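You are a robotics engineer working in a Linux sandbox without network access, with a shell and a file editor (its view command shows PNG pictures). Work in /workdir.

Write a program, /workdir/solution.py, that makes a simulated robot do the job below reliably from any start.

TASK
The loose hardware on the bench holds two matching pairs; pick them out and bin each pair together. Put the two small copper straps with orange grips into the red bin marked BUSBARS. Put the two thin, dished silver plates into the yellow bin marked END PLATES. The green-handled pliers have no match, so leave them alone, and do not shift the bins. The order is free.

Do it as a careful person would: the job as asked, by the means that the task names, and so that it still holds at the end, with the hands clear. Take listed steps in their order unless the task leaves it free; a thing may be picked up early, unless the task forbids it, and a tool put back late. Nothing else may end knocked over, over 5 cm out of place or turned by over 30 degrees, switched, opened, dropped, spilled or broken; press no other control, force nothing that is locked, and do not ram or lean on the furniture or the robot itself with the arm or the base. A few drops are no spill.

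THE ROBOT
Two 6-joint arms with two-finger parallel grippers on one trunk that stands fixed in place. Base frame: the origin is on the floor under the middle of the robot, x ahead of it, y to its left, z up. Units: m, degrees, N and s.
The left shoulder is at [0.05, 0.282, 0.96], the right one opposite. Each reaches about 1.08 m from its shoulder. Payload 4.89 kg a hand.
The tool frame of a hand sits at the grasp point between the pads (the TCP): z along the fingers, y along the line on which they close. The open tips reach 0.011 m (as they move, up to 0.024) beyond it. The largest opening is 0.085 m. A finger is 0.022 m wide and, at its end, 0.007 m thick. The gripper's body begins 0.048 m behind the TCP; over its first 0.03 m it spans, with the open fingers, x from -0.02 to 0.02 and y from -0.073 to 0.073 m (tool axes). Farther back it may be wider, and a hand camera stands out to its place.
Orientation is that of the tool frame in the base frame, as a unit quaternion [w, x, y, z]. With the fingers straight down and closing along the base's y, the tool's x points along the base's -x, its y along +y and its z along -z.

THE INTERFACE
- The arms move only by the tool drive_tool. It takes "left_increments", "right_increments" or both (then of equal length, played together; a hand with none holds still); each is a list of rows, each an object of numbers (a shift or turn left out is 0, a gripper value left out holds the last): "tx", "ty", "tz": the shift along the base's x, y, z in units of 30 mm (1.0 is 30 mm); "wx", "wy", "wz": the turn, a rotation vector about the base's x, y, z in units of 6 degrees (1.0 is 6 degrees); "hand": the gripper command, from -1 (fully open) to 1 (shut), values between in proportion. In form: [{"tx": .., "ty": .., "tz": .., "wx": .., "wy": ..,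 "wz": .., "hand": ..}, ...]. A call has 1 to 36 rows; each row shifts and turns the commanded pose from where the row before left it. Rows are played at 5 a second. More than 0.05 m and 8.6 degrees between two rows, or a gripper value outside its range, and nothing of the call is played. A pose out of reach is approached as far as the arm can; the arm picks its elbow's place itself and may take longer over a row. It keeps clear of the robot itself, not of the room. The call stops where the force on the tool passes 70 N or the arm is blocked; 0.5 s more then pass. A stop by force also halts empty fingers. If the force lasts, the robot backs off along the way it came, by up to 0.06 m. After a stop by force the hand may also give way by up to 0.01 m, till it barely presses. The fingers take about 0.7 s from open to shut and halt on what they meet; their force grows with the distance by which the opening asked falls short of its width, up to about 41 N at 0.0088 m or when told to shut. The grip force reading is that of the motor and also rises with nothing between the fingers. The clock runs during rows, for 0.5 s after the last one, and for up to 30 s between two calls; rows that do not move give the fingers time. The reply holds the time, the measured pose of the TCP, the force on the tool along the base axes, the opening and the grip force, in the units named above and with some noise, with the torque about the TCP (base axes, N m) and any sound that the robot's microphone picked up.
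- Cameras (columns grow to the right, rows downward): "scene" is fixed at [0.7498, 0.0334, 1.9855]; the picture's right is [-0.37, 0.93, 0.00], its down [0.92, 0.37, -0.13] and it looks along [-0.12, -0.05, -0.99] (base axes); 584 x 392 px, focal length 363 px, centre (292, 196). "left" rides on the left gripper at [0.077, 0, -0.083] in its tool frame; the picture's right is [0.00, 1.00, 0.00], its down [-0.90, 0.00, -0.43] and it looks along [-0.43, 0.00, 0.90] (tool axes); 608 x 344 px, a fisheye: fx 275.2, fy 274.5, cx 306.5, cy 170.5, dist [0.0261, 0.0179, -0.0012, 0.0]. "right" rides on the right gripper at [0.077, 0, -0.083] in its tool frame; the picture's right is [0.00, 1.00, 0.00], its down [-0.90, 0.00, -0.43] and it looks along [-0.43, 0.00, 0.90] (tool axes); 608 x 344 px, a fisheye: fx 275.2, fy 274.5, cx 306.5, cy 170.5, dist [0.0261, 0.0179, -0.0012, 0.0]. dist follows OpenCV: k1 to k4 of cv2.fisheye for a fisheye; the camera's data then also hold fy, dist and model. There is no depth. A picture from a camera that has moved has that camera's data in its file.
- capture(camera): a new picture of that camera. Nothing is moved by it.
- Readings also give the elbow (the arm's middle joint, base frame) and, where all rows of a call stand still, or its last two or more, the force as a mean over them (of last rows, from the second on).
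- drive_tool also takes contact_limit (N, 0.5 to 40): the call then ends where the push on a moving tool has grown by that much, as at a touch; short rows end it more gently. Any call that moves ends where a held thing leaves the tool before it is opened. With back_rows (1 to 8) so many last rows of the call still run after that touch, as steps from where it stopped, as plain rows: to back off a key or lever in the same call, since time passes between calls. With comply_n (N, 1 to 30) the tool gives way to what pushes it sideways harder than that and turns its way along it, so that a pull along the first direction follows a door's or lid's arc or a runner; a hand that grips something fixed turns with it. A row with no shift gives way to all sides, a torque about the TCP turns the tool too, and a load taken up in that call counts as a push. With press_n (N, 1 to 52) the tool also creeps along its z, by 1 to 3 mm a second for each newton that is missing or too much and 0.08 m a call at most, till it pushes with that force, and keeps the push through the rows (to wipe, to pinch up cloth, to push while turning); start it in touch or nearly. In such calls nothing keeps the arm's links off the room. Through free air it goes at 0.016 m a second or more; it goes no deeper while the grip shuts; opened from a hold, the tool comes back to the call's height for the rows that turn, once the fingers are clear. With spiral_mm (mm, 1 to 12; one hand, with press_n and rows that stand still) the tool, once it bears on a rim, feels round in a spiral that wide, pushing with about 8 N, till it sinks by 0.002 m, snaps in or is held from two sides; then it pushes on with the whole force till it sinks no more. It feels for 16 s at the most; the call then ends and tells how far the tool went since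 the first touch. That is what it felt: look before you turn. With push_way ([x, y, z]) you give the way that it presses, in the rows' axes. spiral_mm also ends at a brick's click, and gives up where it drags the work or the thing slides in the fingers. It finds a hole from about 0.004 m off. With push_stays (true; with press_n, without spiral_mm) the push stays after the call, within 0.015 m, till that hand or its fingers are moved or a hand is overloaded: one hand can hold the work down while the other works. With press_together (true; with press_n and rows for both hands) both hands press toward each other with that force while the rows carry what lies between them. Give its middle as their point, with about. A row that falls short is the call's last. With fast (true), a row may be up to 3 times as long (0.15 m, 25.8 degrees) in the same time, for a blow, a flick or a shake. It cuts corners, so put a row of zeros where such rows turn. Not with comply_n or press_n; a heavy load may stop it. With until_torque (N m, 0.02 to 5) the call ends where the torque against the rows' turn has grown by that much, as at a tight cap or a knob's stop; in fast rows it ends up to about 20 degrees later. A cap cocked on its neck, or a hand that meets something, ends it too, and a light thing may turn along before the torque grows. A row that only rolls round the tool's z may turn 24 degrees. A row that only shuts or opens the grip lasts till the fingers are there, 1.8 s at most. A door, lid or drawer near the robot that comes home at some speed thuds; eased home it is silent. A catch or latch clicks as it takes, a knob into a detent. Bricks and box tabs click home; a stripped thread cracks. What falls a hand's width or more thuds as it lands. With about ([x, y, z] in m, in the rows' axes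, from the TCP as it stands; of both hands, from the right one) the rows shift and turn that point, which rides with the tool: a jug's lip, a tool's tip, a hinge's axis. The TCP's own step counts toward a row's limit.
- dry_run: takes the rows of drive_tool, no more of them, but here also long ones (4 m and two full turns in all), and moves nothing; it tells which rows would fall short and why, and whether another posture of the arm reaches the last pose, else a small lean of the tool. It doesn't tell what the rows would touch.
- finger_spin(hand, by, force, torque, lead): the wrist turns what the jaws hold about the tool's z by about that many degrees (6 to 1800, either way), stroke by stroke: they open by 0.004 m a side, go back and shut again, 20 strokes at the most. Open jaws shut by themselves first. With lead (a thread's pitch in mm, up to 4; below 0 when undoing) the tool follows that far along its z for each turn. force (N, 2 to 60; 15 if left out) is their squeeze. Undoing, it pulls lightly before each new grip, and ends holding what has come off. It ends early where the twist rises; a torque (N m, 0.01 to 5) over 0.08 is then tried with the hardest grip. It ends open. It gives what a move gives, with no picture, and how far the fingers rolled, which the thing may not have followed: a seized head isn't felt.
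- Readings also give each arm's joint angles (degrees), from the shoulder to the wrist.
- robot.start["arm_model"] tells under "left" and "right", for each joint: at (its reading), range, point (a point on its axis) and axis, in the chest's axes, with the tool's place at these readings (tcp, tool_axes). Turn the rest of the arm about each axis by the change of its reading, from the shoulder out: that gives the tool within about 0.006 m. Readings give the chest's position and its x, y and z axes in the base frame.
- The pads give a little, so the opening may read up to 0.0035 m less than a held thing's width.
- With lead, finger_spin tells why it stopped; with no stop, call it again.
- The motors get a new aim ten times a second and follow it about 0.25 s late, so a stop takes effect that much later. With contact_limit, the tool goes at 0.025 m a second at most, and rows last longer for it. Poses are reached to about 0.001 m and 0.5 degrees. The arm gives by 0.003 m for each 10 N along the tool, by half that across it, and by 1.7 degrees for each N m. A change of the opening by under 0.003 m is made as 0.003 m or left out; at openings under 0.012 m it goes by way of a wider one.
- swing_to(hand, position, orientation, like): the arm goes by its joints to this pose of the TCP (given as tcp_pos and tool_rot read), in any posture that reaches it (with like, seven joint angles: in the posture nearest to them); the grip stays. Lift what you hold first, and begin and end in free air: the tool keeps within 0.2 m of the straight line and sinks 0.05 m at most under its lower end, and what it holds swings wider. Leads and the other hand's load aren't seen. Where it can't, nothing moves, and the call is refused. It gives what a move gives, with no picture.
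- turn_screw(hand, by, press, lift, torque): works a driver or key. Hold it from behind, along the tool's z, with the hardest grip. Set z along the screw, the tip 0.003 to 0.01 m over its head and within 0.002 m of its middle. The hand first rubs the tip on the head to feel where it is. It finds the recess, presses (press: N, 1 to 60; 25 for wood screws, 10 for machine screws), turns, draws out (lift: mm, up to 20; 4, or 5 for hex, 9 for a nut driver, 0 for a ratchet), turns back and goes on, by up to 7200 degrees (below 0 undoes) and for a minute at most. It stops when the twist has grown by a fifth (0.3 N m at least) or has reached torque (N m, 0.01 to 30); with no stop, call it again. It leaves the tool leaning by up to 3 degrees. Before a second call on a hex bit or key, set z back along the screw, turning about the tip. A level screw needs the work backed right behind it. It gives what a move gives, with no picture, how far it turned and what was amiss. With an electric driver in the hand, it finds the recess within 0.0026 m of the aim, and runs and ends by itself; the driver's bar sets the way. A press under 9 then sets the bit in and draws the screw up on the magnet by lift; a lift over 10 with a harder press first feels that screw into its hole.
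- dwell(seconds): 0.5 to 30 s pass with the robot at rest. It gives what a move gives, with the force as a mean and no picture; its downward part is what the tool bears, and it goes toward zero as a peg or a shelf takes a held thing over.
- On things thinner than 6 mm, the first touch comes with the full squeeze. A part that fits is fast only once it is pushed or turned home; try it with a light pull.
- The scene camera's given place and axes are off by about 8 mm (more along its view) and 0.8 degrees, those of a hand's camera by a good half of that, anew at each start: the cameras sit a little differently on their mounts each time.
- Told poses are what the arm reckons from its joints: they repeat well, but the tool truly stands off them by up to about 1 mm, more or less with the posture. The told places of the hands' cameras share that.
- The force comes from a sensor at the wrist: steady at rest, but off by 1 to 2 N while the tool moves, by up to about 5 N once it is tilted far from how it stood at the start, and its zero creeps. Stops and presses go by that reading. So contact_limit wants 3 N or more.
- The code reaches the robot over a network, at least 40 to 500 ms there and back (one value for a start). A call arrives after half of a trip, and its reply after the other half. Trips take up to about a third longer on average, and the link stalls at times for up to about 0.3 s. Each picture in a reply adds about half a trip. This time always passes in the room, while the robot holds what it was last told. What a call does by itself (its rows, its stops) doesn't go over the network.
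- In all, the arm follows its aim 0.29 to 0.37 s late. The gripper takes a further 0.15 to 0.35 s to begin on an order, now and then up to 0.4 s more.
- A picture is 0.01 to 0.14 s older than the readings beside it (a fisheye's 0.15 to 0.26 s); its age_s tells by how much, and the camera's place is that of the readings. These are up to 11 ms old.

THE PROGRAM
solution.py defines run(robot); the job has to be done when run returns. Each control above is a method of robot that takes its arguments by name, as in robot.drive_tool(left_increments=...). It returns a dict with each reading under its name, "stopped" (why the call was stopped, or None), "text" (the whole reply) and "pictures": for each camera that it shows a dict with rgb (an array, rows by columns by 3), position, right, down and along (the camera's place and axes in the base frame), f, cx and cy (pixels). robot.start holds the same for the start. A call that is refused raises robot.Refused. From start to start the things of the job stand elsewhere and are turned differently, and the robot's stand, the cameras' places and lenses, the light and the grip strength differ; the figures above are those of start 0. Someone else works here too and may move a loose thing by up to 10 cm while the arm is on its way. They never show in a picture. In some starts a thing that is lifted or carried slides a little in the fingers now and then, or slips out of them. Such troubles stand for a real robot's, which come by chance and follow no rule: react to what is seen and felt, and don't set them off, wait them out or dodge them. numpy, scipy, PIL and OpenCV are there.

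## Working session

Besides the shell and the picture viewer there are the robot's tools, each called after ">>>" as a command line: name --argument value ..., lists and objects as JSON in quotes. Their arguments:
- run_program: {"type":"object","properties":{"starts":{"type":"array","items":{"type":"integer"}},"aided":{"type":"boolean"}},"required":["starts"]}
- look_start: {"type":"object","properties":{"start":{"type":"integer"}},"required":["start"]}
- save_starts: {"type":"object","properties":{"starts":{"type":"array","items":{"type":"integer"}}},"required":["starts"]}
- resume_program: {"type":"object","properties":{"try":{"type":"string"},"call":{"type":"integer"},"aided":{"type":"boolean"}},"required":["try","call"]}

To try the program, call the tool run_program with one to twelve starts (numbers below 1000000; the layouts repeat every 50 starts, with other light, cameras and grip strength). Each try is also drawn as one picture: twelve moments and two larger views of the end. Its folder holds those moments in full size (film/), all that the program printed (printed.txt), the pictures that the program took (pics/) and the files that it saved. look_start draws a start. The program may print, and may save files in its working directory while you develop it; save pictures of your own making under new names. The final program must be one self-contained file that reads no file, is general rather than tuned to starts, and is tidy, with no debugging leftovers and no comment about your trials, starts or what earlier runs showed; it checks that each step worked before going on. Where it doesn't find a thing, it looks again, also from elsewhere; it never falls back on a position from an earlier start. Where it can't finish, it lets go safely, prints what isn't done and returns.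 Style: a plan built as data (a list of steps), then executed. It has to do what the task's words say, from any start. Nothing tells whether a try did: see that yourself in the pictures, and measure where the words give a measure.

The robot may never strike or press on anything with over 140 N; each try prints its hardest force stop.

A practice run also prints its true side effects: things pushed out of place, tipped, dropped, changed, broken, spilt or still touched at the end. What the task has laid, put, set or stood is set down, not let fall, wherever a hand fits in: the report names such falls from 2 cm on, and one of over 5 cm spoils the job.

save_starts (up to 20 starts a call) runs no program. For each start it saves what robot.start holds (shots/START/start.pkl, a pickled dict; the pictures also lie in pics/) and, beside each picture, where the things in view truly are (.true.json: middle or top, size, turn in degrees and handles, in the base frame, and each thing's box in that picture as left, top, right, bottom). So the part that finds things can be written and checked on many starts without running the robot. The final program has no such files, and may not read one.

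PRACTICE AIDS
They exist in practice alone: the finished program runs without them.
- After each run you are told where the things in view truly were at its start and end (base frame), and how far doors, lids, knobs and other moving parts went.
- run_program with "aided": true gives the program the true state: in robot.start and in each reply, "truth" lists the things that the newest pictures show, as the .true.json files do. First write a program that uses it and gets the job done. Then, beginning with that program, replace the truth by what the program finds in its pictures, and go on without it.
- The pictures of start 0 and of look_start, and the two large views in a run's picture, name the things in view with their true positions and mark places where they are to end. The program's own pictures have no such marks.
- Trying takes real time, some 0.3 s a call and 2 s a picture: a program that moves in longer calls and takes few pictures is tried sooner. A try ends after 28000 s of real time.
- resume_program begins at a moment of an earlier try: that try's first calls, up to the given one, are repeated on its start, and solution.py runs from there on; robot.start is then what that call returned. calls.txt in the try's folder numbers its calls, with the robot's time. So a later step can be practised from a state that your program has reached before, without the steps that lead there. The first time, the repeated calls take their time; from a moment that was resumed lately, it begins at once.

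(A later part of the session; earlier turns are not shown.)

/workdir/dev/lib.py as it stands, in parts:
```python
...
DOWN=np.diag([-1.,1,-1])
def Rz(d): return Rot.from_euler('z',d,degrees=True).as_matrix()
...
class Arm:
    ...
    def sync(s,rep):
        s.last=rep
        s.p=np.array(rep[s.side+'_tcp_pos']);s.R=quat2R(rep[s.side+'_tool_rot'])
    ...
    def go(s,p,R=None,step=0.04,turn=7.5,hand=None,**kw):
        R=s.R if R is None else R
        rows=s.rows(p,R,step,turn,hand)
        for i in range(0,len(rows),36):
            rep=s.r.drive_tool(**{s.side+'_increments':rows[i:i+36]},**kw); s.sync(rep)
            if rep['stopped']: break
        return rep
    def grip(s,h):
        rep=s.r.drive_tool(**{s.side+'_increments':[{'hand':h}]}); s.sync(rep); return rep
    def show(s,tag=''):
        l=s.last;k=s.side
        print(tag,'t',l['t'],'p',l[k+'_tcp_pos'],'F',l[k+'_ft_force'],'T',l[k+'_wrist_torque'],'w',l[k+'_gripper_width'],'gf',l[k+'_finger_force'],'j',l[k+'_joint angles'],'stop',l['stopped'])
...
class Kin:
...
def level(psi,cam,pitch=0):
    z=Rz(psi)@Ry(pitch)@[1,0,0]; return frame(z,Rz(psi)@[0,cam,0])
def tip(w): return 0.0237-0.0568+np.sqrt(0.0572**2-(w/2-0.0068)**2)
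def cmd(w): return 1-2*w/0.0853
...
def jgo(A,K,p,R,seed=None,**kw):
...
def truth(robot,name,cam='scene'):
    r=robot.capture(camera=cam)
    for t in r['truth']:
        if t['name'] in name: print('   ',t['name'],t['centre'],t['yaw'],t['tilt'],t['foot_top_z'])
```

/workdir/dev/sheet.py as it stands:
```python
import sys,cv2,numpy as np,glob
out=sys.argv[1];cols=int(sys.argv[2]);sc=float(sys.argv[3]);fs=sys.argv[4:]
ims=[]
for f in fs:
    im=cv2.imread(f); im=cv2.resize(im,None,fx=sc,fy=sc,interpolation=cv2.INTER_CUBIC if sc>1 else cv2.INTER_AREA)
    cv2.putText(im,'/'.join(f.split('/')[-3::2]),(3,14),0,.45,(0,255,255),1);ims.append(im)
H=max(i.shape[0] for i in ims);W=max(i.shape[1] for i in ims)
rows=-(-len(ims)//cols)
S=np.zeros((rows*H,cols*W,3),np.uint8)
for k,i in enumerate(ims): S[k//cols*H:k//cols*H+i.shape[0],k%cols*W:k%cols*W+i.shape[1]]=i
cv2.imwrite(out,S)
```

```bash
cd /workdir; cut -c1-230 runs/005_start0/printed.txt; tail -3 runs/005_start0/calls.txt; python dev/sheet.py dev/z.png 3 1 $(ls runs/005_start0/pics/*.png | tail -n +4)
```

```text
 t 8.5 p [0.6948, 0.0854, 0.9658] F [0.2, 0.2, 0.0] T [-0.02, 0.03, 0.01] w 0.0452 gf 0.0 j [29.0, 46.9, 0.0, 49.4, 96.4, 90.1, 108.1] stop None
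touch t 11.8 p [0.6963, 0.0862, 0.8877] F [0.2, -0.7, 0.6] T [0.05, 0.02, 0.01] w 0.0452 gf 0.3 j [29.0, 49.8, 0.0, 55.7, 105.4, 90.0, 108.1] stop stopped in row 7 (right hand): the force on the tool changed by as much as was aske
press t 12.7 p [0.695, 0.0859, 0.8875] F [1.9, 1.3, 6.5] T [-0.12, 0.07, 0.01] w 0.0456 gf 1.4 j [29.0, 49.3, 0.0, 56.6, 106.3, 89.7, 108.0] stop None
drag t 14.8 p [0.6611, 0.0322, 0.8881] F [3.4, 4.7, 14.4] T [-0.03, -0.01, 0.03] w 0.0424 gf 3.6 j [26.7, 40.7, 0.0, 72.3, 113.5, 89.9, 116.4] stop None
    end plate [0.663, 0.033, 0.863] -179.0 0 [0.86, 0.866]
    end plate [0.754, -0.321, 0.863] -103.0 0 [0.86, 0.866]
drag t 16.7 p [0.6269, 0.0005, 0.8878] F [4.7, 6.3, 22.0] T [0.01, -0.29, 0.03] w 0.0428 gf 5.5 j [25.6, 34.8, 0.0, 82.5, 117.8, 90.1, 115.8] stop None
    end plate [0.629, 0.001, 0.863] -179.0 0 [0.86, 0.866]
    end plate [0.754, -0.321, 0.863] -103.0 0 [0.86, 0.866]
 t 22.9 p [0.4994, -0.0003, 0.9702] F [1.7, 4.7, 4.0] T [0.05, 0.54, -0.67] w 0.0452 gf 0.1 j [48.0, 48.7, 0.0, 112.6, 251.7, 138.1, 90.1] stop None
 t 24.2 p [0.4994, 0.0007, 0.8635] F [1.7, 4.4, 4.3] T [0.05, 0.57, -0.64] w 0.0452 gf 0.2 j [48.1, 63.5, 0.0, 106.9, 260.6, 138.2, 89.7] stop None
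    end plate [0.624, -0.002, 0.863] -179.0 0 [0.86, 0.866]
    end plate [0.754, -0.321, 0.863] -103.0 0 [0.86, 0.866]
 t 26.2 p [0.5499, 0.0, 0.863] F [1.2, 4.0, 4.1] T [0.03, 0.55, -0.59] w 0.0452 gf 0.2 j [43.6, 64.2, 0.0, 103.1, 257.2, 133.6, 89.8] stop None
 t 27.8 p [0.5498, 0.0, 0.8631] F [1.2, 4.0, 4.0] T [0.03, 0.54, -0.59] w 0.0452 gf 0.0 j [43.5, 64.1, 0.0, 103.1, 257.2, 133.6, 89.8] stop None
grip t 29.3 p [0.5496, -0.0001, 0.8633] F [1.2, 4.5, 3.8] T [0.09, 0.45, -0.65] w 0.006 gf 39.9 j [43.5, 64.0, 0.0, 103.3, 256.9, 133.6, 90.1] stop None
    end plate [0.624, -0.002, 0.863] -179.0 0 [0.86, 0.866]
    end plate [0.754, -0.321, 0.863] -103.0 0 [0.86, 0.866]
lift t 31.1 p [0.5496, -0.0001, 0.8931] F [1.6, 4.6, 1.3] T [0.03, 0.59, -0.67] w 0.006 gf 39.5 j [43.5, 60.0, 0.0, 105.1, 255.0, 133.6, 90.1] stop None
 t 32.7 p [0.5496, -0.0001, 0.893] F [1.5, 4.5, 1.6] T [0.04, 0.63, -0.67] w 0.006 gf 40.4 j [43.5, 60.0, 0.0, 105.1, 255.0, 133.6, 90.1] stop None
    end plate [0.625, -0.002, 0.892] -179.0 1 [0.889, 0.896]
    end plate [0.754, -0.321, 0.863] -103.0 0 [0.86, 0.866]
 t 34.4 p [0.5804, -0.0001, 1.0205] F [1.9, 4.8, 2.0] T [0.02, 0.71, -0.73] w 0.006 gf 40.5 j [41.1, 44.2, 0.0, 106.9, 241.0, 131.1, 90.2] stop None
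    end plate [0.658, -0.002, 1.019] -179.0 1 [1.016, 1.023]
    end plate [0.754, -0.321, 0.863] -103.0 0 [0.86, 0.866]
 t 38.7 p [0.761, -0.1302, 1.1498] F [-0.5, 1.8, 0.3] T [-0.14, 0.29, -0.19] w 0.006 gf 40.2 j [15.8, 19.3, 0.0, 86.9, 150.1, 101.1, 101.3] stop None
    parts bin [0.929, 0.102, 0.922] 4.0 0 [0.86, 0.985]
    end plate [0.818, -0.129, 1.092] -176.0 45 [1.036, 1.148]
    parts bin [0.92, -0.131, 0.922] -90.0 0 [0.86, 0.985]
    end plate [0.754, -0.321, 0.863] -103.0 0 [0.86, 0.866]
27 37.6 s drive_tool
28 38.7 s drive_tool
29 38.8 s capture
```

View /workdir/dev/z.png

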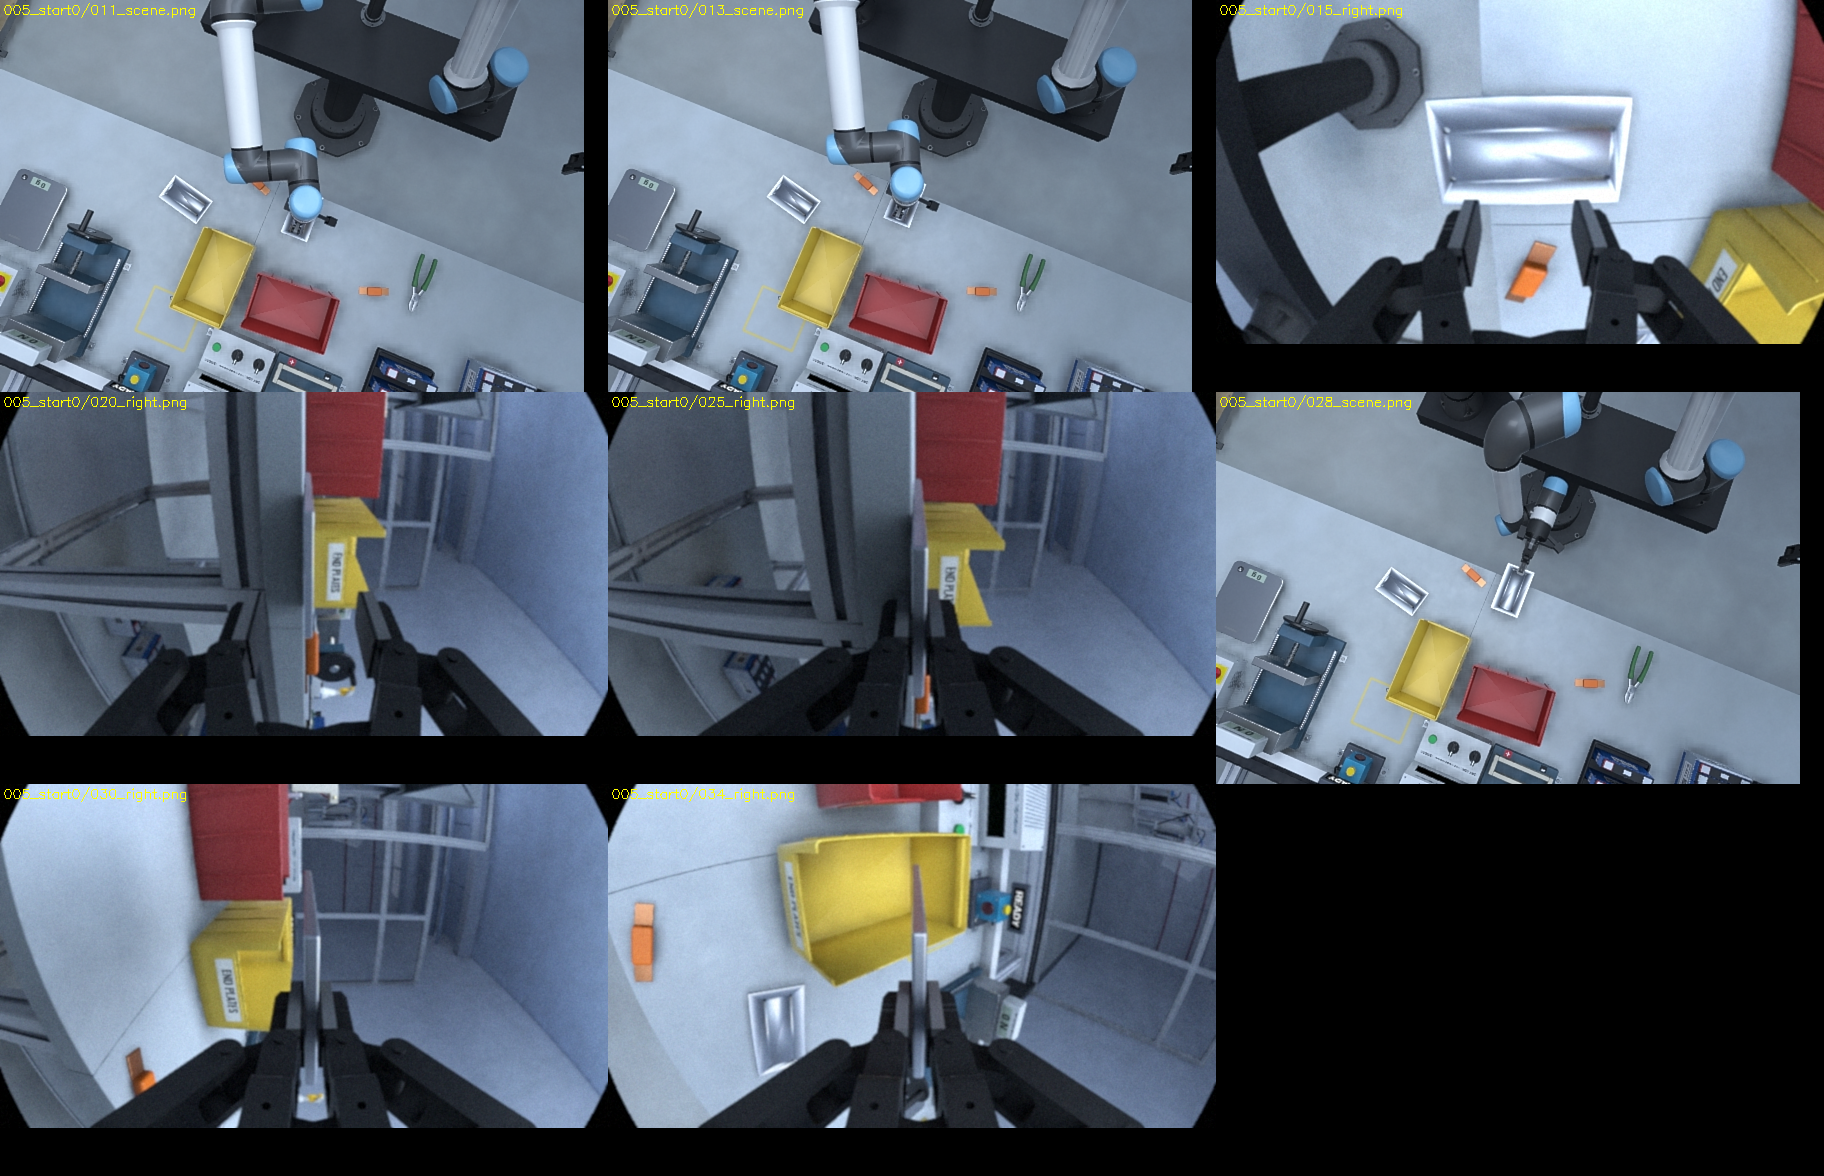

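```bash
cd /workdir; cat dev/lib.py > solution.py; cat >> solution.py <<'E'
def run(robot):
    A=Arm.__new__(Arm);A.r=robot;A.side='right';A.sync(robot.dwell(seconds=0.5))
    a=np.radians(55);R=level(0,1,55)
    E=np.array([1.005,-0.131,0.864]);z=R[:,2]
    A.go(E-0.15*z+[-0.02,0,0.15],R);A.show()
    A.go(E-0.15*z+[0,0,0.02],R);A.show()
    A.go(E-0.15*z+[0,0,-0.01],R,step=0.003,contact_limit=3);A.show('touch');truth(robot,'end plate parts bin','right')
    A.grip(cmd(0.035));A.show();truth(robot,'end plate parts bin','right')
    A.go(A.p-0.05*z,R,step=0.01);A.show();truth(robot,'end plate parts bin','right')
    A.go(A.p+[-0.05,0,0.1],R);A.show();truth(robot,'end plate parts bin','right')
E
```

```text
(no output)
```

>>> resume_program --try "005_start0" --call 28 --aided true

```text
start 0: the program ran to its end; ended at 50 s after 11 calls; force stops 0; side effects: none; picture: runs/006_start0/film.png
truly, at the start (base frame, m): copper busbar middle [0.795, 0.319, 0.867], turned 110.0 degrees; parts bin middle [0.929, 0.102, 0.922], turned 4.0 degrees; copper busbar middle [0.624, -0.133, 0.867], turned -110.0 degrees; end plate middle [0.695, 0.086, 0.863], turned -169.0 degrees; parts bin middle [0.92, -0.131, 0.922], turned -90.0 degrees; end plate middle [0.754, -0.321, 0.863], turned -103.0 degrees
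truly, at the end (base frame, m): copper busbar middle [0.795, 0.319, 0.867], turned 110.0 degrees; parts bin middle [0.929, 0.102, 0.922], turned 4.0 degrees; copper busbar middle [0.624, -0.133, 0.867], turned -110.0 degrees; end plate middle [0.956, -0.129, 0.867], turned -179.0 degrees; parts bin middle [0.92, -0.131, 0.922], turned -90.0 degrees; end plate middle [0.754, -0.321, 0.863], turned -103.0 degrees; tester start button middle [1.105, -0.051, 0.913], slid to -0.0 (shut 0.0, open 0.005); tester mode dial middle [1.105, 0.012, 0.918], turned to 0.0 degrees (shut 0.0, open 100.0); tester power switch middle [1.105, 0.078, 0.918], turned to 0.0 degrees (shut 0.0, open 90.0); press screw handwheel middle [0.94, -0.51, 0.946], turned to 0.0 degrees (shut 0.0, open 1800.0)
truly, parts that move: tester power switch turns from 0 (shut) to 90 (open) degrees: 0 at the start, 0 to 0 on the way, 0 at the end; tester mode dial turns from 0 (shut) to 100 (open) degrees: 0 at the start, 0 to 0 on the way, 0 at the end; tester start button slides from 0 (shut) to 5 (open) mm: -0 at the start, -0 to -0 on the way, -0 at the end; reader trigger button slides from 0 (shut) to 5 (open) mm: -0 at the start, -0 to -0 on the way, -0 at the end; press screw handwheel turns from 0 (shut) to 1800 (open) degrees: 0 at the start, 0 to 0 on the way, 0 at the end; press jaw slides from 0 (shut) to 20 (open) mm: 0 at the start, 0 to 0 on the way, 0 at the end
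 t 41.3 p [0.8985, -0.1313, 1.1375] F [-0.7, 0.9, 0.5] T [-0.08, 0.19, -0.07] w 0.006 gf 40.0 j [12.2, 39.6, 0.0, 51.7, 125.7, 97.0, 100.1] stop None
 t 42.9 p [0.9196, -0.1302, 1.007] F [-0.8, 1.0, 0.6] T [-0.07, 0.18, -0.09] w 0.006 gf 40.2 j [12.0, 46.0, 0.0, 59.9, 140.5, 97.0, 99.9] stop None
touch t 44.9 p [0.9191, -0.1315, 0.994] F [-0.6, 1.3, 1.5] T [-0.18, 0.14, -0.12] w 0.006 gf 40.8 j [11.9, 46.4, 0.0, 61.2, 142.1, 96.6, 99.3] stop stopped in row 7 (right hand): the force on the tool changed by as much as was asked; the commanded pose now lies on the row's line, as far along as the tool got
    parts bin [0.929, 0.102, 0.922] 4.0 0 [0.86, 0.985]
    end plate [0.966, -0.13, 0.928] -175.0 55 [0.864, 0.991]
    parts bin [0.92, -0.131, 0.922] -90.0 0 [0.86, 0.985]
    end plate [0.754, -0.321, 0.863] -103.0 0 [0.86, 0.866]
 t 46.5 p [0.9191, -0.1314, 0.9939] F [-0.7, 1.1, 1.7] T [-0.11, 0.15, -0.09] w 0.0349 gf 1.0 j [11.9, 46.4, 0.0, 61.1, 142.0, 96.7, 99.4] stop None
    parts bin [0.929, 0.102, 0.922] 4.0 0 [0.86, 0.985]
    end plate [0.962, -0.13, 0.922] -177.0 49 [0.864, 0.979]
    parts bin [0.92, -0.131, 0.922] -90.0 0 [0.86, 0.985]
    end plate [0.754, -0.321, 0.863] -103.0 0 [0.86, 0.866]
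 t 48.4 p [0.8905, -0.1306, 1.0354] F [-0.2, 1.3, 1.7] T [-0.12, 0.1, -0.13] w 0.0349 gf 0.1 j [12.3, 40.8, 0.0, 64.5, 139.4, 96.9, 100.3] stop None
    parts bin [0.929, 0.102, 0.922] 4.0 0 [0.86, 0.985]
    end plate [0.956, -0.129, 0.867] -179.0 0 [0.864, 0.87]
    parts bin [0.92, -0.131, 0.922] -90.0 0 [0.86, 0.985]
    end plate [0.754, -0.321, 0.863] -103.0 0 [0.86, 0.866]
 t 49.9 p [0.8406, -0.1316, 1.134] F [0.1, 0.9, 1.5] T [-0.07, 0.12, -0.1] w 0.0349 gf 0.1 j [13.3, 31.1, 0.0, 65.9, 131.2, 97.8, 100.9] stop None
    parts bin [0.929, 0.102, 0.922] 4.0 0 [0.86, 0.985]
    end plate [0.956, -0.129, 0.867] -179.0 0 [0.864, 0.87]
    parts bin [0.92, -0.131, 0.922] -90.0 0 [0.86, 0.985]
    end plate [0.754, -0.321, 0.863] -103.0 0 [0.86, 0.866]
```

```bash
cd /workdir; cat dev/lib.py > solution.py; cat >> solution.py <<'E'
def run(robot):
    A=Arm.__new__(Arm);A.r=robot;A.side='right';A.sync(robot.dwell(seconds=0.5))
    R=level(0,1,55)
    E=np.array([1.012,-0.131,0.864]);z=R[:,2]
    A.go(E-0.15*z+[-0.03,0,0.15],R);A.show()
    A.go(E-0.15*z+[0,0,0.02],R);A.show()
    A.go(E-0.15*z+[0,0,-0.01],R,step=0.003,contact_limit=3);A.show('touch');truth(robot,'end plate','right')
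    E=A.p+0.15*z;E[2]=0.864
    w=0.045
    A.grip(cmd(w));A.show();truth(robot,'end plate','right')
    for th,p in [(40,60),(30,68),(22,74),(15,78),(9,78)]:
        R=level(0,1,p);z=R[:,2];dn=np.array([-np.sin(np.radians(p)),0,-np.cos(np.radians(p))])
        C=E+0.148*np.array([-np.cos(np.radians(th)),0,np.sin(np.radians(th))])
        A.go(C-dn*w/2-z*(tip(w)-0.016),R,step=0.006,turn=2);A.show(th);truth(robot,'end plate parts bin','right')
    A.go(A.p+[-0.01,0,0.01],R,step=0.003);A.show();truth(robot,'end plate parts bin','right')
    A.go(A.p+[-0.0,0,0.13],R);A.show();truth(robot,'end plate parts bin','right')
E
```

```text
(no output)
```

>>> resume_program --try "005_start0" --call 28 --aided true

```text
start 0: the program ran to its end; ended at 60 s after 21 calls; force stops 0; side effects: none; picture: runs/007_start0/film.png
truly, at the start (base frame, m): copper busbar middle [0.795, 0.319, 0.867], turned 110.0 degrees; parts bin middle [0.929, 0.102, 0.922], turned 4.0 degrees; copper busbar middle [0.624, -0.133, 0.867], turned -110.0 degrees; end plate middle [0.695, 0.086, 0.863], turned -169.0 degrees; parts bin middle [0.92, -0.131, 0.922], turned -90.0 degrees; end plate middle [0.754, -0.321, 0.863], turned -103.0 degrees
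truly, at the end (base frame, m): copper busbar middle [0.795, 0.319, 0.867], turned 110.0 degrees; parts bin middle [0.929, 0.102, 0.922], turned 4.0 degrees; copper busbar middle [0.624, -0.133, 0.867], turned -110.0 degrees; end plate middle [0.956, -0.129, 0.867], turned -180.0 degrees; parts bin middle [0.922, -0.131, 0.922], turned -90.0 degrees; end plate middle [0.754, -0.321, 0.863], turned -103.0 degrees; tester start button middle [1.105, -0.051, 0.913], slid to -0.0 (shut 0.0, open 0.005); tester mode dial middle [1.105, 0.012, 0.918], turned to 0.0 degrees (shut 0.0, open 100.0); tester power switch middle [1.105, 0.078, 0.918], turned to 0.0 degrees (shut 0.0, open 90.0); press screw handwheel middle [0.94, -0.51, 0.946], turned to 0.0 degrees (shut 0.0, open 1800.0); reader trigger button middle [1.253, -0.22, 0.948], slid to -0.0 (shut 0.0, open 0.005); press jaw middle [1.08, -0.51, 0.926], slid to 0.0 (shut 0.0, open 0.02)
truly, parts that move: tester start button slides from 0 (shut) to 5 (open) mm: -0 at the start, -0 to -0 on the way, -0 at the end; tester mode dial turns from 0 (shut) to 100 (open) degrees: 0 at the start, 0 to 0 on the way, 0 at the end; tester power switch turns from 0 (shut) to 90 (open) degrees: 0 at the start, 0 to 0 on the way, 0 at the end; reader trigger button slides from 0 (shut) to 5 (open) mm: -0 at the start, -0 to -0 on the way, -0 at the end; press screw handwheel turns from 0 (shut) to 1800 (open) degrees: 0 at the start, 0 to 0 on the way, 0 at the end; press jaw slides from 0 (shut) to 20 (open) mm: 0 at the start, 0 to 0 on the way, 0 at the end
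.0 0 [0.86, 0.985]
    end plate [0.956, -0.129, 0.867] -180.0 0 [0.864, 0.87]
    parts bin [0.922, -0.131, 0.922] -90.0 0 [0.86, 0.985]
    end plate [0.754, -0.321, 0.863] -103.0 0 [0.86, 0.866]
30 t 50.5 p [0.9028, -0.1301, 0.9516] F [-0.4, 0.5, 1.3] T [-0.03, 0.01, -0.02] w 0.0448 gf 0.1 j [11.5, 49.3, 0.0, 55.1, 126.0, 94.2, 100.9] stop None
    parts bin [0.929, 0.102, 0.922] 4.0 0 [0.86, 0.985]
    end plate [0.956, -0.129, 0.867] -180.0 0 [0.864, 0.87]
    parts bin [0.922, -0.131, 0.922] -90.0 0 [0.86, 0.985]
    end plate [0.754, -0.321, 0.863] -103.0 0 [0.86, 0.866]
22 t 52.3 p [0.8946, -0.1317, 0.9318] F [0.1, 0.6, 1.4] T [-0.06, 0.09, 0.0] w 0.0448 gf 0.0 j [11.3, 51.1, 0.0, 52.2, 119.4, 93.5, 100.9] stop None
    parts bin [0.929, 0.102, 0.922] 4.0 0 [0.86, 0.985]
    end plate [0.956, -0.129, 0.867] -180.0 0 [0.864, 0.87]
    parts bin [0.922, -0.131, 0.922] -90.0 0 [0.86, 0.985]
    end plate [0.754, -0.321, 0.863] -103.0 0 [0.86, 0.866]
15 t 54.0 p [0.8901, -0.13, 0.9125] F [0.1, 0.3, 0.8] T [-0.04, 0.03, 0.0] w 0.0448 gf 0.0 j [11.1, 53.3, 0.0, 49.3, 114.3, 92.2, 100.7] stop None
    parts bin [0.929, 0.102, 0.922] 4.0 0 [0.86, 0.985]
    end plate [0.956, -0.129, 0.867] -180.0 0 [0.864, 0.87]
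    parts bin [0.922, -0.131, 0.922] -90.0 0 [0.86, 0.985]
    end plate [0.754, -0.321, 0.863] -103.0 0 [0.86, 0.866]
9 t 55.6 p [0.8865, -0.1303, 0.8993] F [1.5, 2.2, 4.5] T [0.04, 0.28, -0.16] w 0.0448 gf 0.1 j [11.0, 53.2, 0.0, 51.3, 116.2, 91.7, 100.8] stop None
    parts bin [0.929, 0.102, 0.922] 4.0 0 [0.86, 0.985]
    end plate [0.956, -0.129, 0.867] -180.0 0 [0.864, 0.87]
    parts bin [0.922, -0.131, 0.922] -90.0 0 [0.86, 0.985]
    end plate [0.754, -0.321, 0.863] -103.0 0 [0.86, 0.866]
 t 57.6 p [0.8764, -0.1306, 0.9076] F [-0.1, 0.2, 0.3] T [0.01, 0.0, -0.02] w 0.0448 gf 0.0 j [11.3, 51.3, 0.0, 53.7, 116.8, 92.5, 101.1] stop None
    parts bin [0.929, 0.102, 0.922] 4.0 0 [0.86, 0.985]
    end plate [0.956, -0.129, 0.867] -180.0 0 [0.864, 0.87]
    parts bin [0.922, -0.131, 0.922] -90.0 0 [0.86, 0.985]
    end plate [0.754, -0.321, 0.863] -103.0 0 [0.86, 0.866]
 t 59.3 p [0.8768, -0.1304, 1.037] F [0.2, 0.2, 0.6] T [-0.01, 0.06, -0.01] w 0.0448 gf 0.1 j [11.3, 48.6, 0.0, 39.5, 99.8, 92.5, 101.1] stop None
    parts bin [0.929, 0.102, 0.922] 4.0 0 [0.86, 0.985]
    end plate [0.956, -0.129, 0.867] -180.0 0 [0.864, 0.87]
    parts bin [0.922, -0.131, 0.922] -90.0 0 [0.86, 0.985]
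    end plate [0.754, -0.321, 0.863] -103.0 0 [0.86, 0.866]
```

```bash
cd /workdir; grep -v "0.754\|0.929" runs/007_start0/printed.txt | cut -c1-150; cat dev/lib.py > solution.py; cat >> solution.py <<'E'
def run(robot):
    A=Arm.__new__(Arm);A.r=robot;A.side='right';A.sync(robot.dwell(seconds=0.5))
    R=level(0,1,55)
    E=np.array([1.005,-0.131,0.864]);z=R[:,2]
    A.go(E-0.15*z+[-0.02,0,0.15],R)
    A.go(E-0.15*z+[0,0,0.035],R)
    A.grip(-0.5)
    A.go(A.p+[-0.05,0,0.1],R);A.show()
E
```

```text
 t 41.5 p [0.8966, -0.1313, 1.136] F [-0.2, 1.0, -0.9] T [-0.1, 0.15, -0.09] w 0.006 gf 40.0 j [12.3, 39.1, 0.0, 52.7, 126.3, 97.2, 100.2] stop None
 t 43.0 p [0.9253, -0.1306, 1.0085] F [-0.3, 1.2, 0.6] T [-0.12, 0.24, -0.11] w 0.006 gf 40.2 j [11.8, 46.7, 0.0, 58.2, 139.2, 96.6, 99.5] stop None
touch t 45.1 p [0.9258, -0.1307, 0.9945] F [-0.9, 1.4, 0.9] T [-0.14, 0.13, -0.11] w 0.006 gf 40.8 j [11.8, 47.4, 0.0, 59.1, 140.7, 96.6, 99.5] stop s
    end plate [0.972, -0.129, 0.928] -175.0 55 [0.864, 0.992]
 t 46.8 p [0.9258, -0.1307, 0.9945] F [-1.1, 1.1, 1.6] T [-0.1, 0.09, -0.09] w 0.0452 gf 1.0 j [11.8, 47.4, 0.0, 59.0, 140.7, 96.7, 99.5] stop None
    end plate [0.966, -0.129, 0.92] -177.0 47 [0.864, 0.977]
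40 t 48.6 p [0.9149, -0.1307, 0.9755] F [-0.4, 1.2, 1.6] T [-0.1, 0.06, -0.08] w 0.0448 gf 0.1 j [11.7, 47.6, 0.0, 58.7, 135.9, 95.8, 100.4] stop None
    end plate [0.956, -0.129, 0.867] -180.0 0 [0.864, 0.87]
    parts bin [0.922, -0.131, 0.922] -90.0 0 [0.86, 0.985]
30 t 50.5 p [0.9028, -0.1301, 0.9516] F [-0.4, 0.5, 1.3] T [-0.03, 0.01, -0.02] w 0.0448 gf 0.1 j [11.5, 49.3, 0.0, 55.1, 126.0, 94.2, 100.9] stop Non
    end plate [0.956, -0.129, 0.867] -180.0 0 [0.864, 0.87]
    parts bin [0.922, -0.131, 0.922] -90.0 0 [0.86, 0.985]
22 t 52.3 p [0.8946, -0.1317, 0.9318] F [0.1, 0.6, 1.4] T [-0.06, 0.09, 0.0] w 0.0448 gf 0.0 j [11.3, 51.1, 0.0, 52.2, 119.4, 93.5, 100.9] stop None
    end plate [0.956, -0.129, 0.867] -180.0 0 [0.864, 0.87]
    parts bin [0.922, -0.131, 0.922] -90.0 0 [0.86, 0.985]
15 t 54.0 p [0.8901, -0.13, 0.9125] F [0.1, 0.3, 0.8] T [-0.04, 0.03, 0.0] w 0.0448 gf 0.0 j [11.1, 53.3, 0.0, 49.3, 114.3, 92.2, 100.7] stop None
    end plate [0.956, -0.129, 0.867] -180.0 0 [0.864, 0.87]
    parts bin [0.922, -0.131, 0.922] -90.0 0 [0.86, 0.985]
9 t 55.6 p [0.8865, -0.1303, 0.8993] F [1.5, 2.2, 4.5] T [0.04, 0.28, -0.16] w 0.0448 gf 0.1 j [11.0, 53.2, 0.0, 51.3, 116.2, 91.7, 100.8] stop None
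    end plate [0.956, -0.129, 0.867] -180.0 0 [0.864, 0.87]
    parts bin [0.922, -0.131, 0.922] -90.0 0 [0.86, 0.985]
 t 57.6 p [0.8764, -0.1306, 0.9076] F [-0.1, 0.2, 0.3] T [0.01, 0.0, -0.02] w 0.0448 gf 0.0 j [11.3, 51.3, 0.0, 53.7, 116.8, 92.5, 101.1] stop None
    end plate [0.956, -0.129, 0.867] -180.0 0 [0.864, 0.87]
    parts bin [0.922, -0.131, 0.922] -90.0 0 [0.86, 0.985]
 t 59.3 p [0.8768, -0.1304, 1.037] F [0.2, 0.2, 0.6] T [-0.01, 0.06, -0.01] w 0.0448 gf 0.1 j [11.3, 48.6, 0.0, 39.5, 99.8, 92.5, 101.1] stop None
    end plate [0.956, -0.129, 0.867] -180.0 0 [0.864, 0.87]
    parts bin [0.922, -0.131, 0.922] -90.0 0 [0.86, 0.985]
```

>>> resume_program --try "005_start0" --call 28 --aided true

```text
start 0: the program ran to its end; ended at 46 s after 5 calls; force stops 0; side effects: endplate was dropped, not set down; end plate was let fall 9 cm into its place; picture: runs/008_start0/film.png
truly, at the start (base frame, m): copper busbar middle [0.795, 0.319, 0.867], turned 110.0 degrees; parts bin middle [0.929, 0.102, 0.922], turned 4.0 degrees; copper busbar middle [0.624, -0.133, 0.867], turned -110.0 degrees; end plate middle [0.695, 0.086, 0.863], turned -169.0 degrees; parts bin middle [0.92, -0.131, 0.922], turned -90.0 degrees; end plate middle [0.754, -0.321, 0.863], turned -103.0 degrees
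truly, at the end (base frame, m): copper busbar middle [0.795, 0.319, 0.867], turned 110.0 degrees; parts bin middle [0.929, 0.102, 0.922], turned 4.0 degrees; copper busbar middle [0.624, -0.133, 0.867], turned -110.0 degrees; end plate middle [0.94, -0.113, 0.867], turned 177.0 degrees; parts bin middle [0.922, -0.131, 0.922], turned -90.0 degrees; end plate middle [0.754, -0.321, 0.863], turned -103.0 degrees; tester start button middle [1.105, -0.051, 0.913], slid to -0.0 (shut 0.0, open 0.005); tester mode dial middle [1.105, 0.012, 0.918], turned to 0.0 degrees (shut 0.0, open 100.0); tester power switch middle [1.105, 0.078, 0.918], turned to 0.0 degrees (shut 0.0, open 90.0); press screw handwheel middle [0.94, -0.51, 0.946], turned to 0.0 degrees (shut 0.0, open 1800.0); reader trigger button middle [1.253, -0.22, 0.948], slid to -0.0 (shut 0.0, open 0.005)
truly, parts that move: tester start button slides from 0 (shut) to 5 (open) mm: -0 at the start, -0 to -0 on the way, -0 at the end; tester mode dial turns from 0 (shut) to 100 (open) degrees: 0 at the start, 0 to 0 on the way, 0 at the end; tester power switch turns from 0 (shut) to 90 (open) degrees: 0 at the start, 0 to 0 on the way, 0 at the end; reader trigger button slides from 0 (shut) to 5 (open) mm: -0 at the start, -0 to -0 on the way, -0 at the end; press screw handwheel turns from 0 (shut) to 1800 (open) degrees: 0 at the start, 0 to 0 on the way, 0 at the end; press jaw slides from 0 (shut) to 20 (open) mm: 0 at the start, 0 to 0 on the way, 0 at the end
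 t 45.6 p [0.8699, -0.1302, 1.1207] F [-0.2, 1.3, 1.8] T [-0.13, 0.12, -0.11] w 0.0636 gf 0.0 j [12.8, 35.4, 0.0, 61.0, 130.8, 97.4, 100.6] stop None
```

```bash
cd /workdir; cat dev/lib.py > solution.py; cat >> solution.py <<'E'
def tr(robot):
    r=robot.capture(camera='right')
    print([(t['centre'],t['yaw'],t['tilt'],t['foot_top_z']) for t in r['truth'] if t['centre'][0]>0.85 and t['centre'][1]<0 and t['name'] in 'end plate parts bin'])
def run(robot):
    A=Arm.__new__(Arm);A.r=robot;A.side='right';A.sync(robot.dwell(seconds=0.5))
    R=level(0,1,52)
    E=np.array([1.005,-0.131,0.864]);z=R[:,2]
    A.go(E-0.152*z+[-0.02,0,0.15],R)
    A.go(E-0.152*z+[0,0,0.015],R)
    E[0]=1.023
    A.go(E-0.152*z+[0,0,0.01],R)
    A.go(E-0.15*z+[0,0,-0.01],R,step=0.003,contact_limit=3);A.show('touch');tr(robot)
    E=np.array([1.028-0.003,-0.131,0.864])
    w=0.05
    A.grip(cmd(0.02));tr(robot)
    for th,p,w,d in [(46,54,0.03,0.026),(38,58,0.04,0.028),(30,62,0.045,0.028),(22,67,0.05,0.027),(15,72,0.055,0.022),(10,74,0.06,0.016)]:
        R=level(0,1,p);z=R[:,2];dn=np.array([-np.sin(np.radians(p)),0,-np.cos(np.radians(p))])
        C=E+0.148*np.array([-np.cos(np.radians(th)),0,np.sin(np.radians(th))])
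        A.go(C-dn*w/2-z*(tip(w)-d),R,step=0.005,turn=2,hand=cmd(w));A.show(th);tr(robot)
    A.go(A.p+[-0.006,0,0.015],R,step=0.003);A.show();tr(robot)
    A.go(A.p+[-0.0,0,0.13],R);A.show();tr(robot)
    A.grip(1)
    # walls: fingers shut, tool y along the bin
    R=level(0,1,85)
    for name,start,end in [('side low',[0.87,-0.131,0.925],[0.87,-0.131-0.062,0.925]),('side top',[0.87,-0.15,0.995],[0.87,-0.131-0.075,0.995])]:
        A.go([0.87,-0.131,1.03],R);A.go(start,R);A.go(end,R,step=0.005);A.show(name);A.go(start,R);tr(robot)
    R=level(0,1,70)
    A.go([0.9,-0.145,1.03],R);A.go([0.97,-0.145,0.997],R);A.go([1.012,-0.145,0.997],R,step=0.005);A.show('back top');A.go([0.97,-0.145,0.997],R);tr(robot)
    R=level(0,1,90)
    A.go([0.81,-0.145,1.03],R);A.go([0.81,-0.145,0.965],R);A.go([0.81,-0.145,0.93],R,step=0.003,contact_limit=3);A.show('front top');A.go([0.81,-0.145,1.05],R);tr(robot)
E
```

```text
(no output)
```

>>> resume_program --try "005_start0" --call 28 --aided true

```text
start 0: the program ran to its end; ended at 90 s after 45 calls; force stops 0; side effects: none; picture: runs/009_start0/film.png
truly, at the start (base frame, m): copper busbar middle [0.795, 0.319, 0.867], turned 110.0 degrees; parts bin middle [0.929, 0.102, 0.922], turned 4.0 degrees; copper busbar middle [0.624, -0.133, 0.867], turned -110.0 degrees; end plate middle [0.695, 0.086, 0.863], turned -169.0 degrees; parts bin middle [0.92, -0.131, 0.922], turned -90.0 degrees; end plate middle [0.754, -0.321, 0.863], turned -103.0 degrees
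truly, at the end (base frame, m): copper busbar middle [0.795, 0.319, 0.867], turned 110.0 degrees; parts bin middle [0.929, 0.102, 0.922], turned 4.0 degrees; copper busbar middle [0.624, -0.133, 0.867], turned -110.0 degrees; end plate middle [0.953, -0.136, 0.867], turned -176.0 degrees; parts bin middle [0.917, -0.142, 0.922], turned -86.0 degrees; end plate middle [0.754, -0.321, 0.863], turned -103.0 degrees; tester start button middle [1.105, -0.051, 0.913], slid to -0.0 (shut 0.0, open 0.005); tester mode dial middle [1.105, 0.012, 0.918], turned to 0.0 degrees (shut 0.0, open 100.0); tester power switch middle [1.105, 0.078, 0.918], turned to 0.0 degrees (shut 0.0, open 90.0); press screw handwheel middle [0.94, -0.51, 0.946], turned to 0.0 degrees (shut 0.0, open 1800.0)
truly, parts that move: tester start button slides from 0 (shut) to 5 (open) mm: -0 at the start, -0 to -0 on the way, -0 at the end; tester mode dial turns from 0 (shut) to 100 (open) degrees: 0 at the start, 0 to 0 on the way, 0 at the end; tester power switch turns from 0 (shut) to 90 (open) degrees: 0 at the start, 0 to 0 on the way, 0 at the end; reader trigger button slides from 0 (shut) to 5 (open) mm: -0 at the start, -0 to -0 on the way, -0 at the end; press screw handwheel turns from 0 (shut) to 1800 (open) degrees: 0 at the start, 0 to 0 on the way, 0 at the end; press jaw slides from 0 (shut) to 20 (open) mm: 0 at the start, 0 to 0 on the way, 0 at the end
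([0.92, -0.131, 0.922], -90.0, 0, [0.86, 0.985])]
22 t 53.9 p [0.913, -0.1319, 0.9235] F [-0.7, 0.8, 0.2] T [-0.06, 0.05, -0.03] w 0.0504 gf 0.4 j [11.4, 51.8, 0.0, 55.2, 129.4, 94.6, 100.4] stop None
[([0.961, -0.128, 0.89], -180.0, 19, [0.864, 0.917]), ([0.921, -0.131, 0.922], -90.0, 0, [0.86, 0.985])]
15 t 55.6 p [0.9088, -0.1307, 0.9087] F [-1.4, 0.2, 0.6] T [0.01, 0.04, 0.0] w 0.0556 gf 0.7 j [11.1, 53.6, 0.0, 51.7, 123.0, 93.1, 100.4] stop None
[([0.959, -0.128, 0.88], -180.0, 10, [0.864, 0.895]), ([0.921, -0.131, 0.922], -90.0, 0, [0.86, 0.985])]
10 t 56.9 p [0.9073, -0.1312, 0.9025] F [0.1, 1.0, 2.9] T [0.03, 0.09, -0.07] w 0.0596 gf 0.1 j [11.0, 54.3, 0.0, 50.5, 120.7, 92.7, 100.5] stop None
[([0.958, -0.128, 0.867], -180.0, 0, [0.864, 0.87]), ([0.921, -0.131, 0.922], -90.0, 0, [0.86, 0.985])]
 t 59.1 p [0.9014, -0.1311, 0.9166] F [0.2, 0.3, 0.9] T [-0.03, 0.06, -0.02] w 0.0596 gf 0.0 j [11.2, 53.0, 0.0, 50.7, 119.3, 93.5, 100.6] stop None
[([0.958, -0.128, 0.867], -180.0, 0, [0.864, 0.87]), ([0.921, -0.131, 0.922], -90.0, 0, [0.86, 0.985])]
 t 60.8 p [0.9013, -0.1307, 1.046] F [0.3, 0.4, 1.1] T [-0.02, 0.07, -0.02] w 0.0596 gf 0.0 j [11.2, 50.7, 0.0, 36.0, 102.2, 93.1, 101.1] stop None
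[([0.958, -0.128, 0.867], -180.0, 0, [0.864, 0.87]), ([0.921, -0.131, 0.922], -90.0, 0, [0.86, 0.985])]
side low t 68.7 p [0.8704, -0.1926, 0.9247] F [0.8, 1.7, 1.0] T [-0.13, 0.07, 0.03] w 0.0 gf 28.9 j [6.7, 50.4, 0.0, 50.4, 105.4, 90.7, 97.0] stop None
[([0.955, -0.132, 0.867], -178.0, 0, [0.864, 0.87]), ([0.918, -0.137, 0.922], -88.0, 0, [0.86, 0.985])]
side top t 75.3 p [0.8704, -0.2058, 0.9942] F [0.3, 1.9, 1.0] T [0.0, 0.02, 0.01] w 0.0 gf 29.4 j [5.7, 47.8, 0.0, 45.0, 97.9, 90.3, 95.4] stop None
[([0.954, -0.136, 0.867], -176.0, 0, [0.864, 0.87]), ([0.917, -0.142, 0.922], -86.0, 0, [0.86, 0.985])]
back top t 80.7 p [0.9892, -0.1457, 0.9966] F [-0.5, 0.5, 0.8] T [-0.07, -0.03, -0.02] w 0.0 gf 29.6 j [9.3, 73.1, 0.0, 1.2, 94.5, 93.1, 98.5] stop None
[([0.954, -0.136, 0.867], -176.0, 0, [0.864, 0.87]), ([0.917, -0.142, 0.922], -86.0, 0, [0.86, 0.985])]
front top t 88.0 p [0.8107, -0.1448, 0.9471] F [0.2, 0.4, 1.2] T [-0.03, 0.07, 0.02] w 0.0 gf 29.0 j [10.5, 45.5, 0.0, 54.6, 99.9, 90.0, 100.7] stop stopped in row 9 (right hand): the force on the tool changed by as much as was asked; the commanded pose now lies on the row's line, as far along as the tool got
[([0.953, -0.136, 0.867], -176.0, 0, [0.864, 0.87]), ([0.917, -0.142, 0.922], -86.0, 0, [0.86, 0.985])]
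```

```bash
cd /workdir; cat runs/009_start0/printed.txt | cut -c1-150
```

```text
touch t 45.4 p [0.9298, -0.131, 0.9894] F [-0.1, 1.2, 0.7] T [-0.14, 0.16, -0.11] w 0.006 gf 40.3 j [12.0, 47.7, 0.0, 61.1, 146.3, 97.6, 99.6] stop st
[([0.98, -0.13, 0.926], -176.0, 52, [0.864, 0.987]), ([0.92, -0.131, 0.922], -90.0, 0, [0.86, 0.985])]
[([0.978, -0.13, 0.922], -177.0, 49, [0.864, 0.98]), ([0.92, -0.131, 0.922], -90.0, 0, [0.86, 0.985])]
46 t 48.5 p [0.9357, -0.1314, 0.9774] F [-1.4, 1.0, 2.2] T [-0.07, 0.14, -0.09] w 0.03 gf 0.1 j [11.6, 49.3, 0.0, 58.9, 143.8, 96.4, 99.3] stop None
[([0.977, -0.128, 0.918], -180.0, 45, [0.864, 0.973]), ([0.92, -0.131, 0.922], -90.0, 0, [0.86, 0.985])]
38 t 50.2 p [0.9277, -0.1305, 0.9609] F [-1.0, 0.2, 1.1] T [-0.04, 0.09, -0.02] w 0.0405 gf 0.8 j [11.7, 49.8, 0.0, 58.3, 139.8, 96.3, 100.1] stop Non
[([0.971, -0.128, 0.91], 180.0, 36, [0.864, 0.957]), ([0.92, -0.131, 0.922], -90.0, 0, [0.86, 0.985])]
30 t 51.9 p [0.9202, -0.1307, 0.9436] F [-1.8, 0.4, 1.1] T [-0.08, 0.02, -0.03] w 0.0452 gf 0.7 j [11.6, 50.4, 0.0, 57.4, 135.4, 95.5, 100.3] stop Non
[([0.965, -0.128, 0.902], 180.0, 28, [0.864, 0.939]), ([0.92, -0.131, 0.922], -90.0, 0, [0.86, 0.985])]
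22 t 53.9 p [0.913, -0.1319, 0.9235] F [-0.7, 0.8, 0.2] T [-0.06, 0.05, -0.03] w 0.0504 gf 0.4 j [11.4, 51.8, 0.0, 55.2, 129.4, 94.6, 100.4] stop None
[([0.961, -0.128, 0.89], -180.0, 19, [0.864, 0.917]), ([0.921, -0.131, 0.922], -90.0, 0, [0.86, 0.985])]
15 t 55.6 p [0.9088, -0.1307, 0.9087] F [-1.4, 0.2, 0.6] T [0.01, 0.04, 0.0] w 0.0556 gf 0.7 j [11.1, 53.6, 0.0, 51.7, 123.0, 93.1, 100.4] stop None
[([0.959, -0.128, 0.88], -180.0, 10, [0.864, 0.895]), ([0.921, -0.131, 0.922], -90.0, 0, [0.86, 0.985])]
10 t 56.9 p [0.9073, -0.1312, 0.9025] F [0.1, 1.0, 2.9] T [0.03, 0.09, -0.07] w 0.0596 gf 0.1 j [11.0, 54.3, 0.0, 50.5, 120.7, 92.7, 100.5] stop None
[([0.958, -0.128, 0.867], -180.0, 0, [0.864, 0.87]), ([0.921, -0.131, 0.922], -90.0, 0, [0.86, 0.985])]
 t 59.1 p [0.9014, -0.1311, 0.9166] F [0.2, 0.3, 0.9] T [-0.03, 0.06, -0.02] w 0.0596 gf 0.0 j [11.2, 53.0, 0.0, 50.7, 119.3, 93.5, 100.6] stop None
[([0.958, -0.128, 0.867], -180.0, 0, [0.864, 0.87]), ([0.921, -0.131, 0.922], -90.0, 0, [0.86, 0.985])]
 t 60.8 p [0.9013, -0.1307, 1.046] F [0.3, 0.4, 1.1] T [-0.02, 0.07, -0.02] w 0.0596 gf 0.0 j [11.2, 50.7, 0.0, 36.0, 102.2, 93.1, 101.1] stop None
[([0.958, -0.128, 0.867], -180.0, 0, [0.864, 0.87]), ([0.921, -0.131, 0.922], -90.0, 0, [0.86, 0.985])]
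side low t 68.7 p [0.8704, -0.1926, 0.9247] F [0.8, 1.7, 1.0] T [-0.13, 0.07, 0.03] w 0.0 gf 28.9 j [6.7, 50.4, 0.0, 50.4, 105.4, 90.7, 97.0] stop Non
[([0.955, -0.132, 0.867], -178.0, 0, [0.864, 0.87]), ([0.918, -0.137, 0.922], -88.0, 0, [0.86, 0.985])]
side top t 75.3 p [0.8704, -0.2058, 0.9942] F [0.3, 1.9, 1.0] T [0.0, 0.02, 0.01] w 0.0 gf 29.4 j [5.7, 47.8, 0.0, 45.0, 97.9, 90.3, 95.4] stop None
[([0.954, -0.136, 0.867], -176.0, 0, [0.864, 0.87]), ([0.917, -0.142, 0.922], -86.0, 0, [0.86, 0.985])]
back top t 80.7 p [0.9892, -0.1457, 0.9966] F [-0.5, 0.5, 0.8] T [-0.07, -0.03, -0.02] w 0.0 gf 29.6 j [9.3, 73.1, 0.0, 1.2, 94.5, 93.1, 98.5] stop No
[([0.954, -0.136, 0.867], -176.0, 0, [0.864, 0.87]), ([0.917, -0.142, 0.922], -86.0, 0, [0.86, 0.985])]
front top t 88.0 p [0.8107, -0.1448, 0.9471] F [0.2, 0.4, 1.2] T [-0.03, 0.07, 0.02] w 0.0 gf 29.0 j [10.5, 45.5, 0.0, 54.6, 99.9, 90.0, 100.7] stop s
[([0.953, -0.136, 0.867], -176.0, 0, [0.864, 0.87]), ([0.917, -0.142, 0.922], -86.0, 0, [0.86, 0.985])]
```

```bash
cd /workdir; cat dev/lib.py > solution.py; cat >> solution.py <<'E'
def tr(robot):
    r=robot.capture(camera='right')
    print([(t['centre'],t['yaw'],t['tilt']) for t in r['truth'] if t['centre'][1]>-0.2 and t['name'] in 'end plate'])
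def run(robot):
    L=Arm(robot,'left');A=Arm(robot,'right');K=Kin(robot.start,'right')
    L.go([0.4,0.55,1.25],DOWN)
    c=np.array([0.695,0.086,0.866]);R=Rz(11-90)@DOWN;w=0.08
    jgo(A,K,c+[0,0,0.1],R);A.grip(cmd(w));A.show()
    A.go(c+[0,0,tip(w)+0.008],R)
    A.go(c+[0,0,tip(w)-0.005],R,step=0.002,contact_limit=4);A.show('touch')
    z=A.p[2]
    def drag(x,y,a,f,**k):
        A.go([x,y,A.p[2]],Rz(a-90)@DOWN,press_n=f,**k);A.show('drag %g %g %g'%(x,y,a));tr(robot)
    drag(c[0],c[1],11,12)
    drag(c[0],c[1],71,12,step=0.012,turn=4)
    drag(c[0],c[1],11,20,step=0.012,turn=4)
    drag(0.66,0.02,71,12,step=0.012,turn=4)
    drag(0.66,0.2,91,12,step=0.02,turn=4)
    drag(0.622,0.05,0,15,step=0.02,turn=6)
    A.go(A.p+[0,0,0.02],step=0.005);A.go(A.p+[0,0,0.08]);tr(robot)
E
```

```text
(no output)
```

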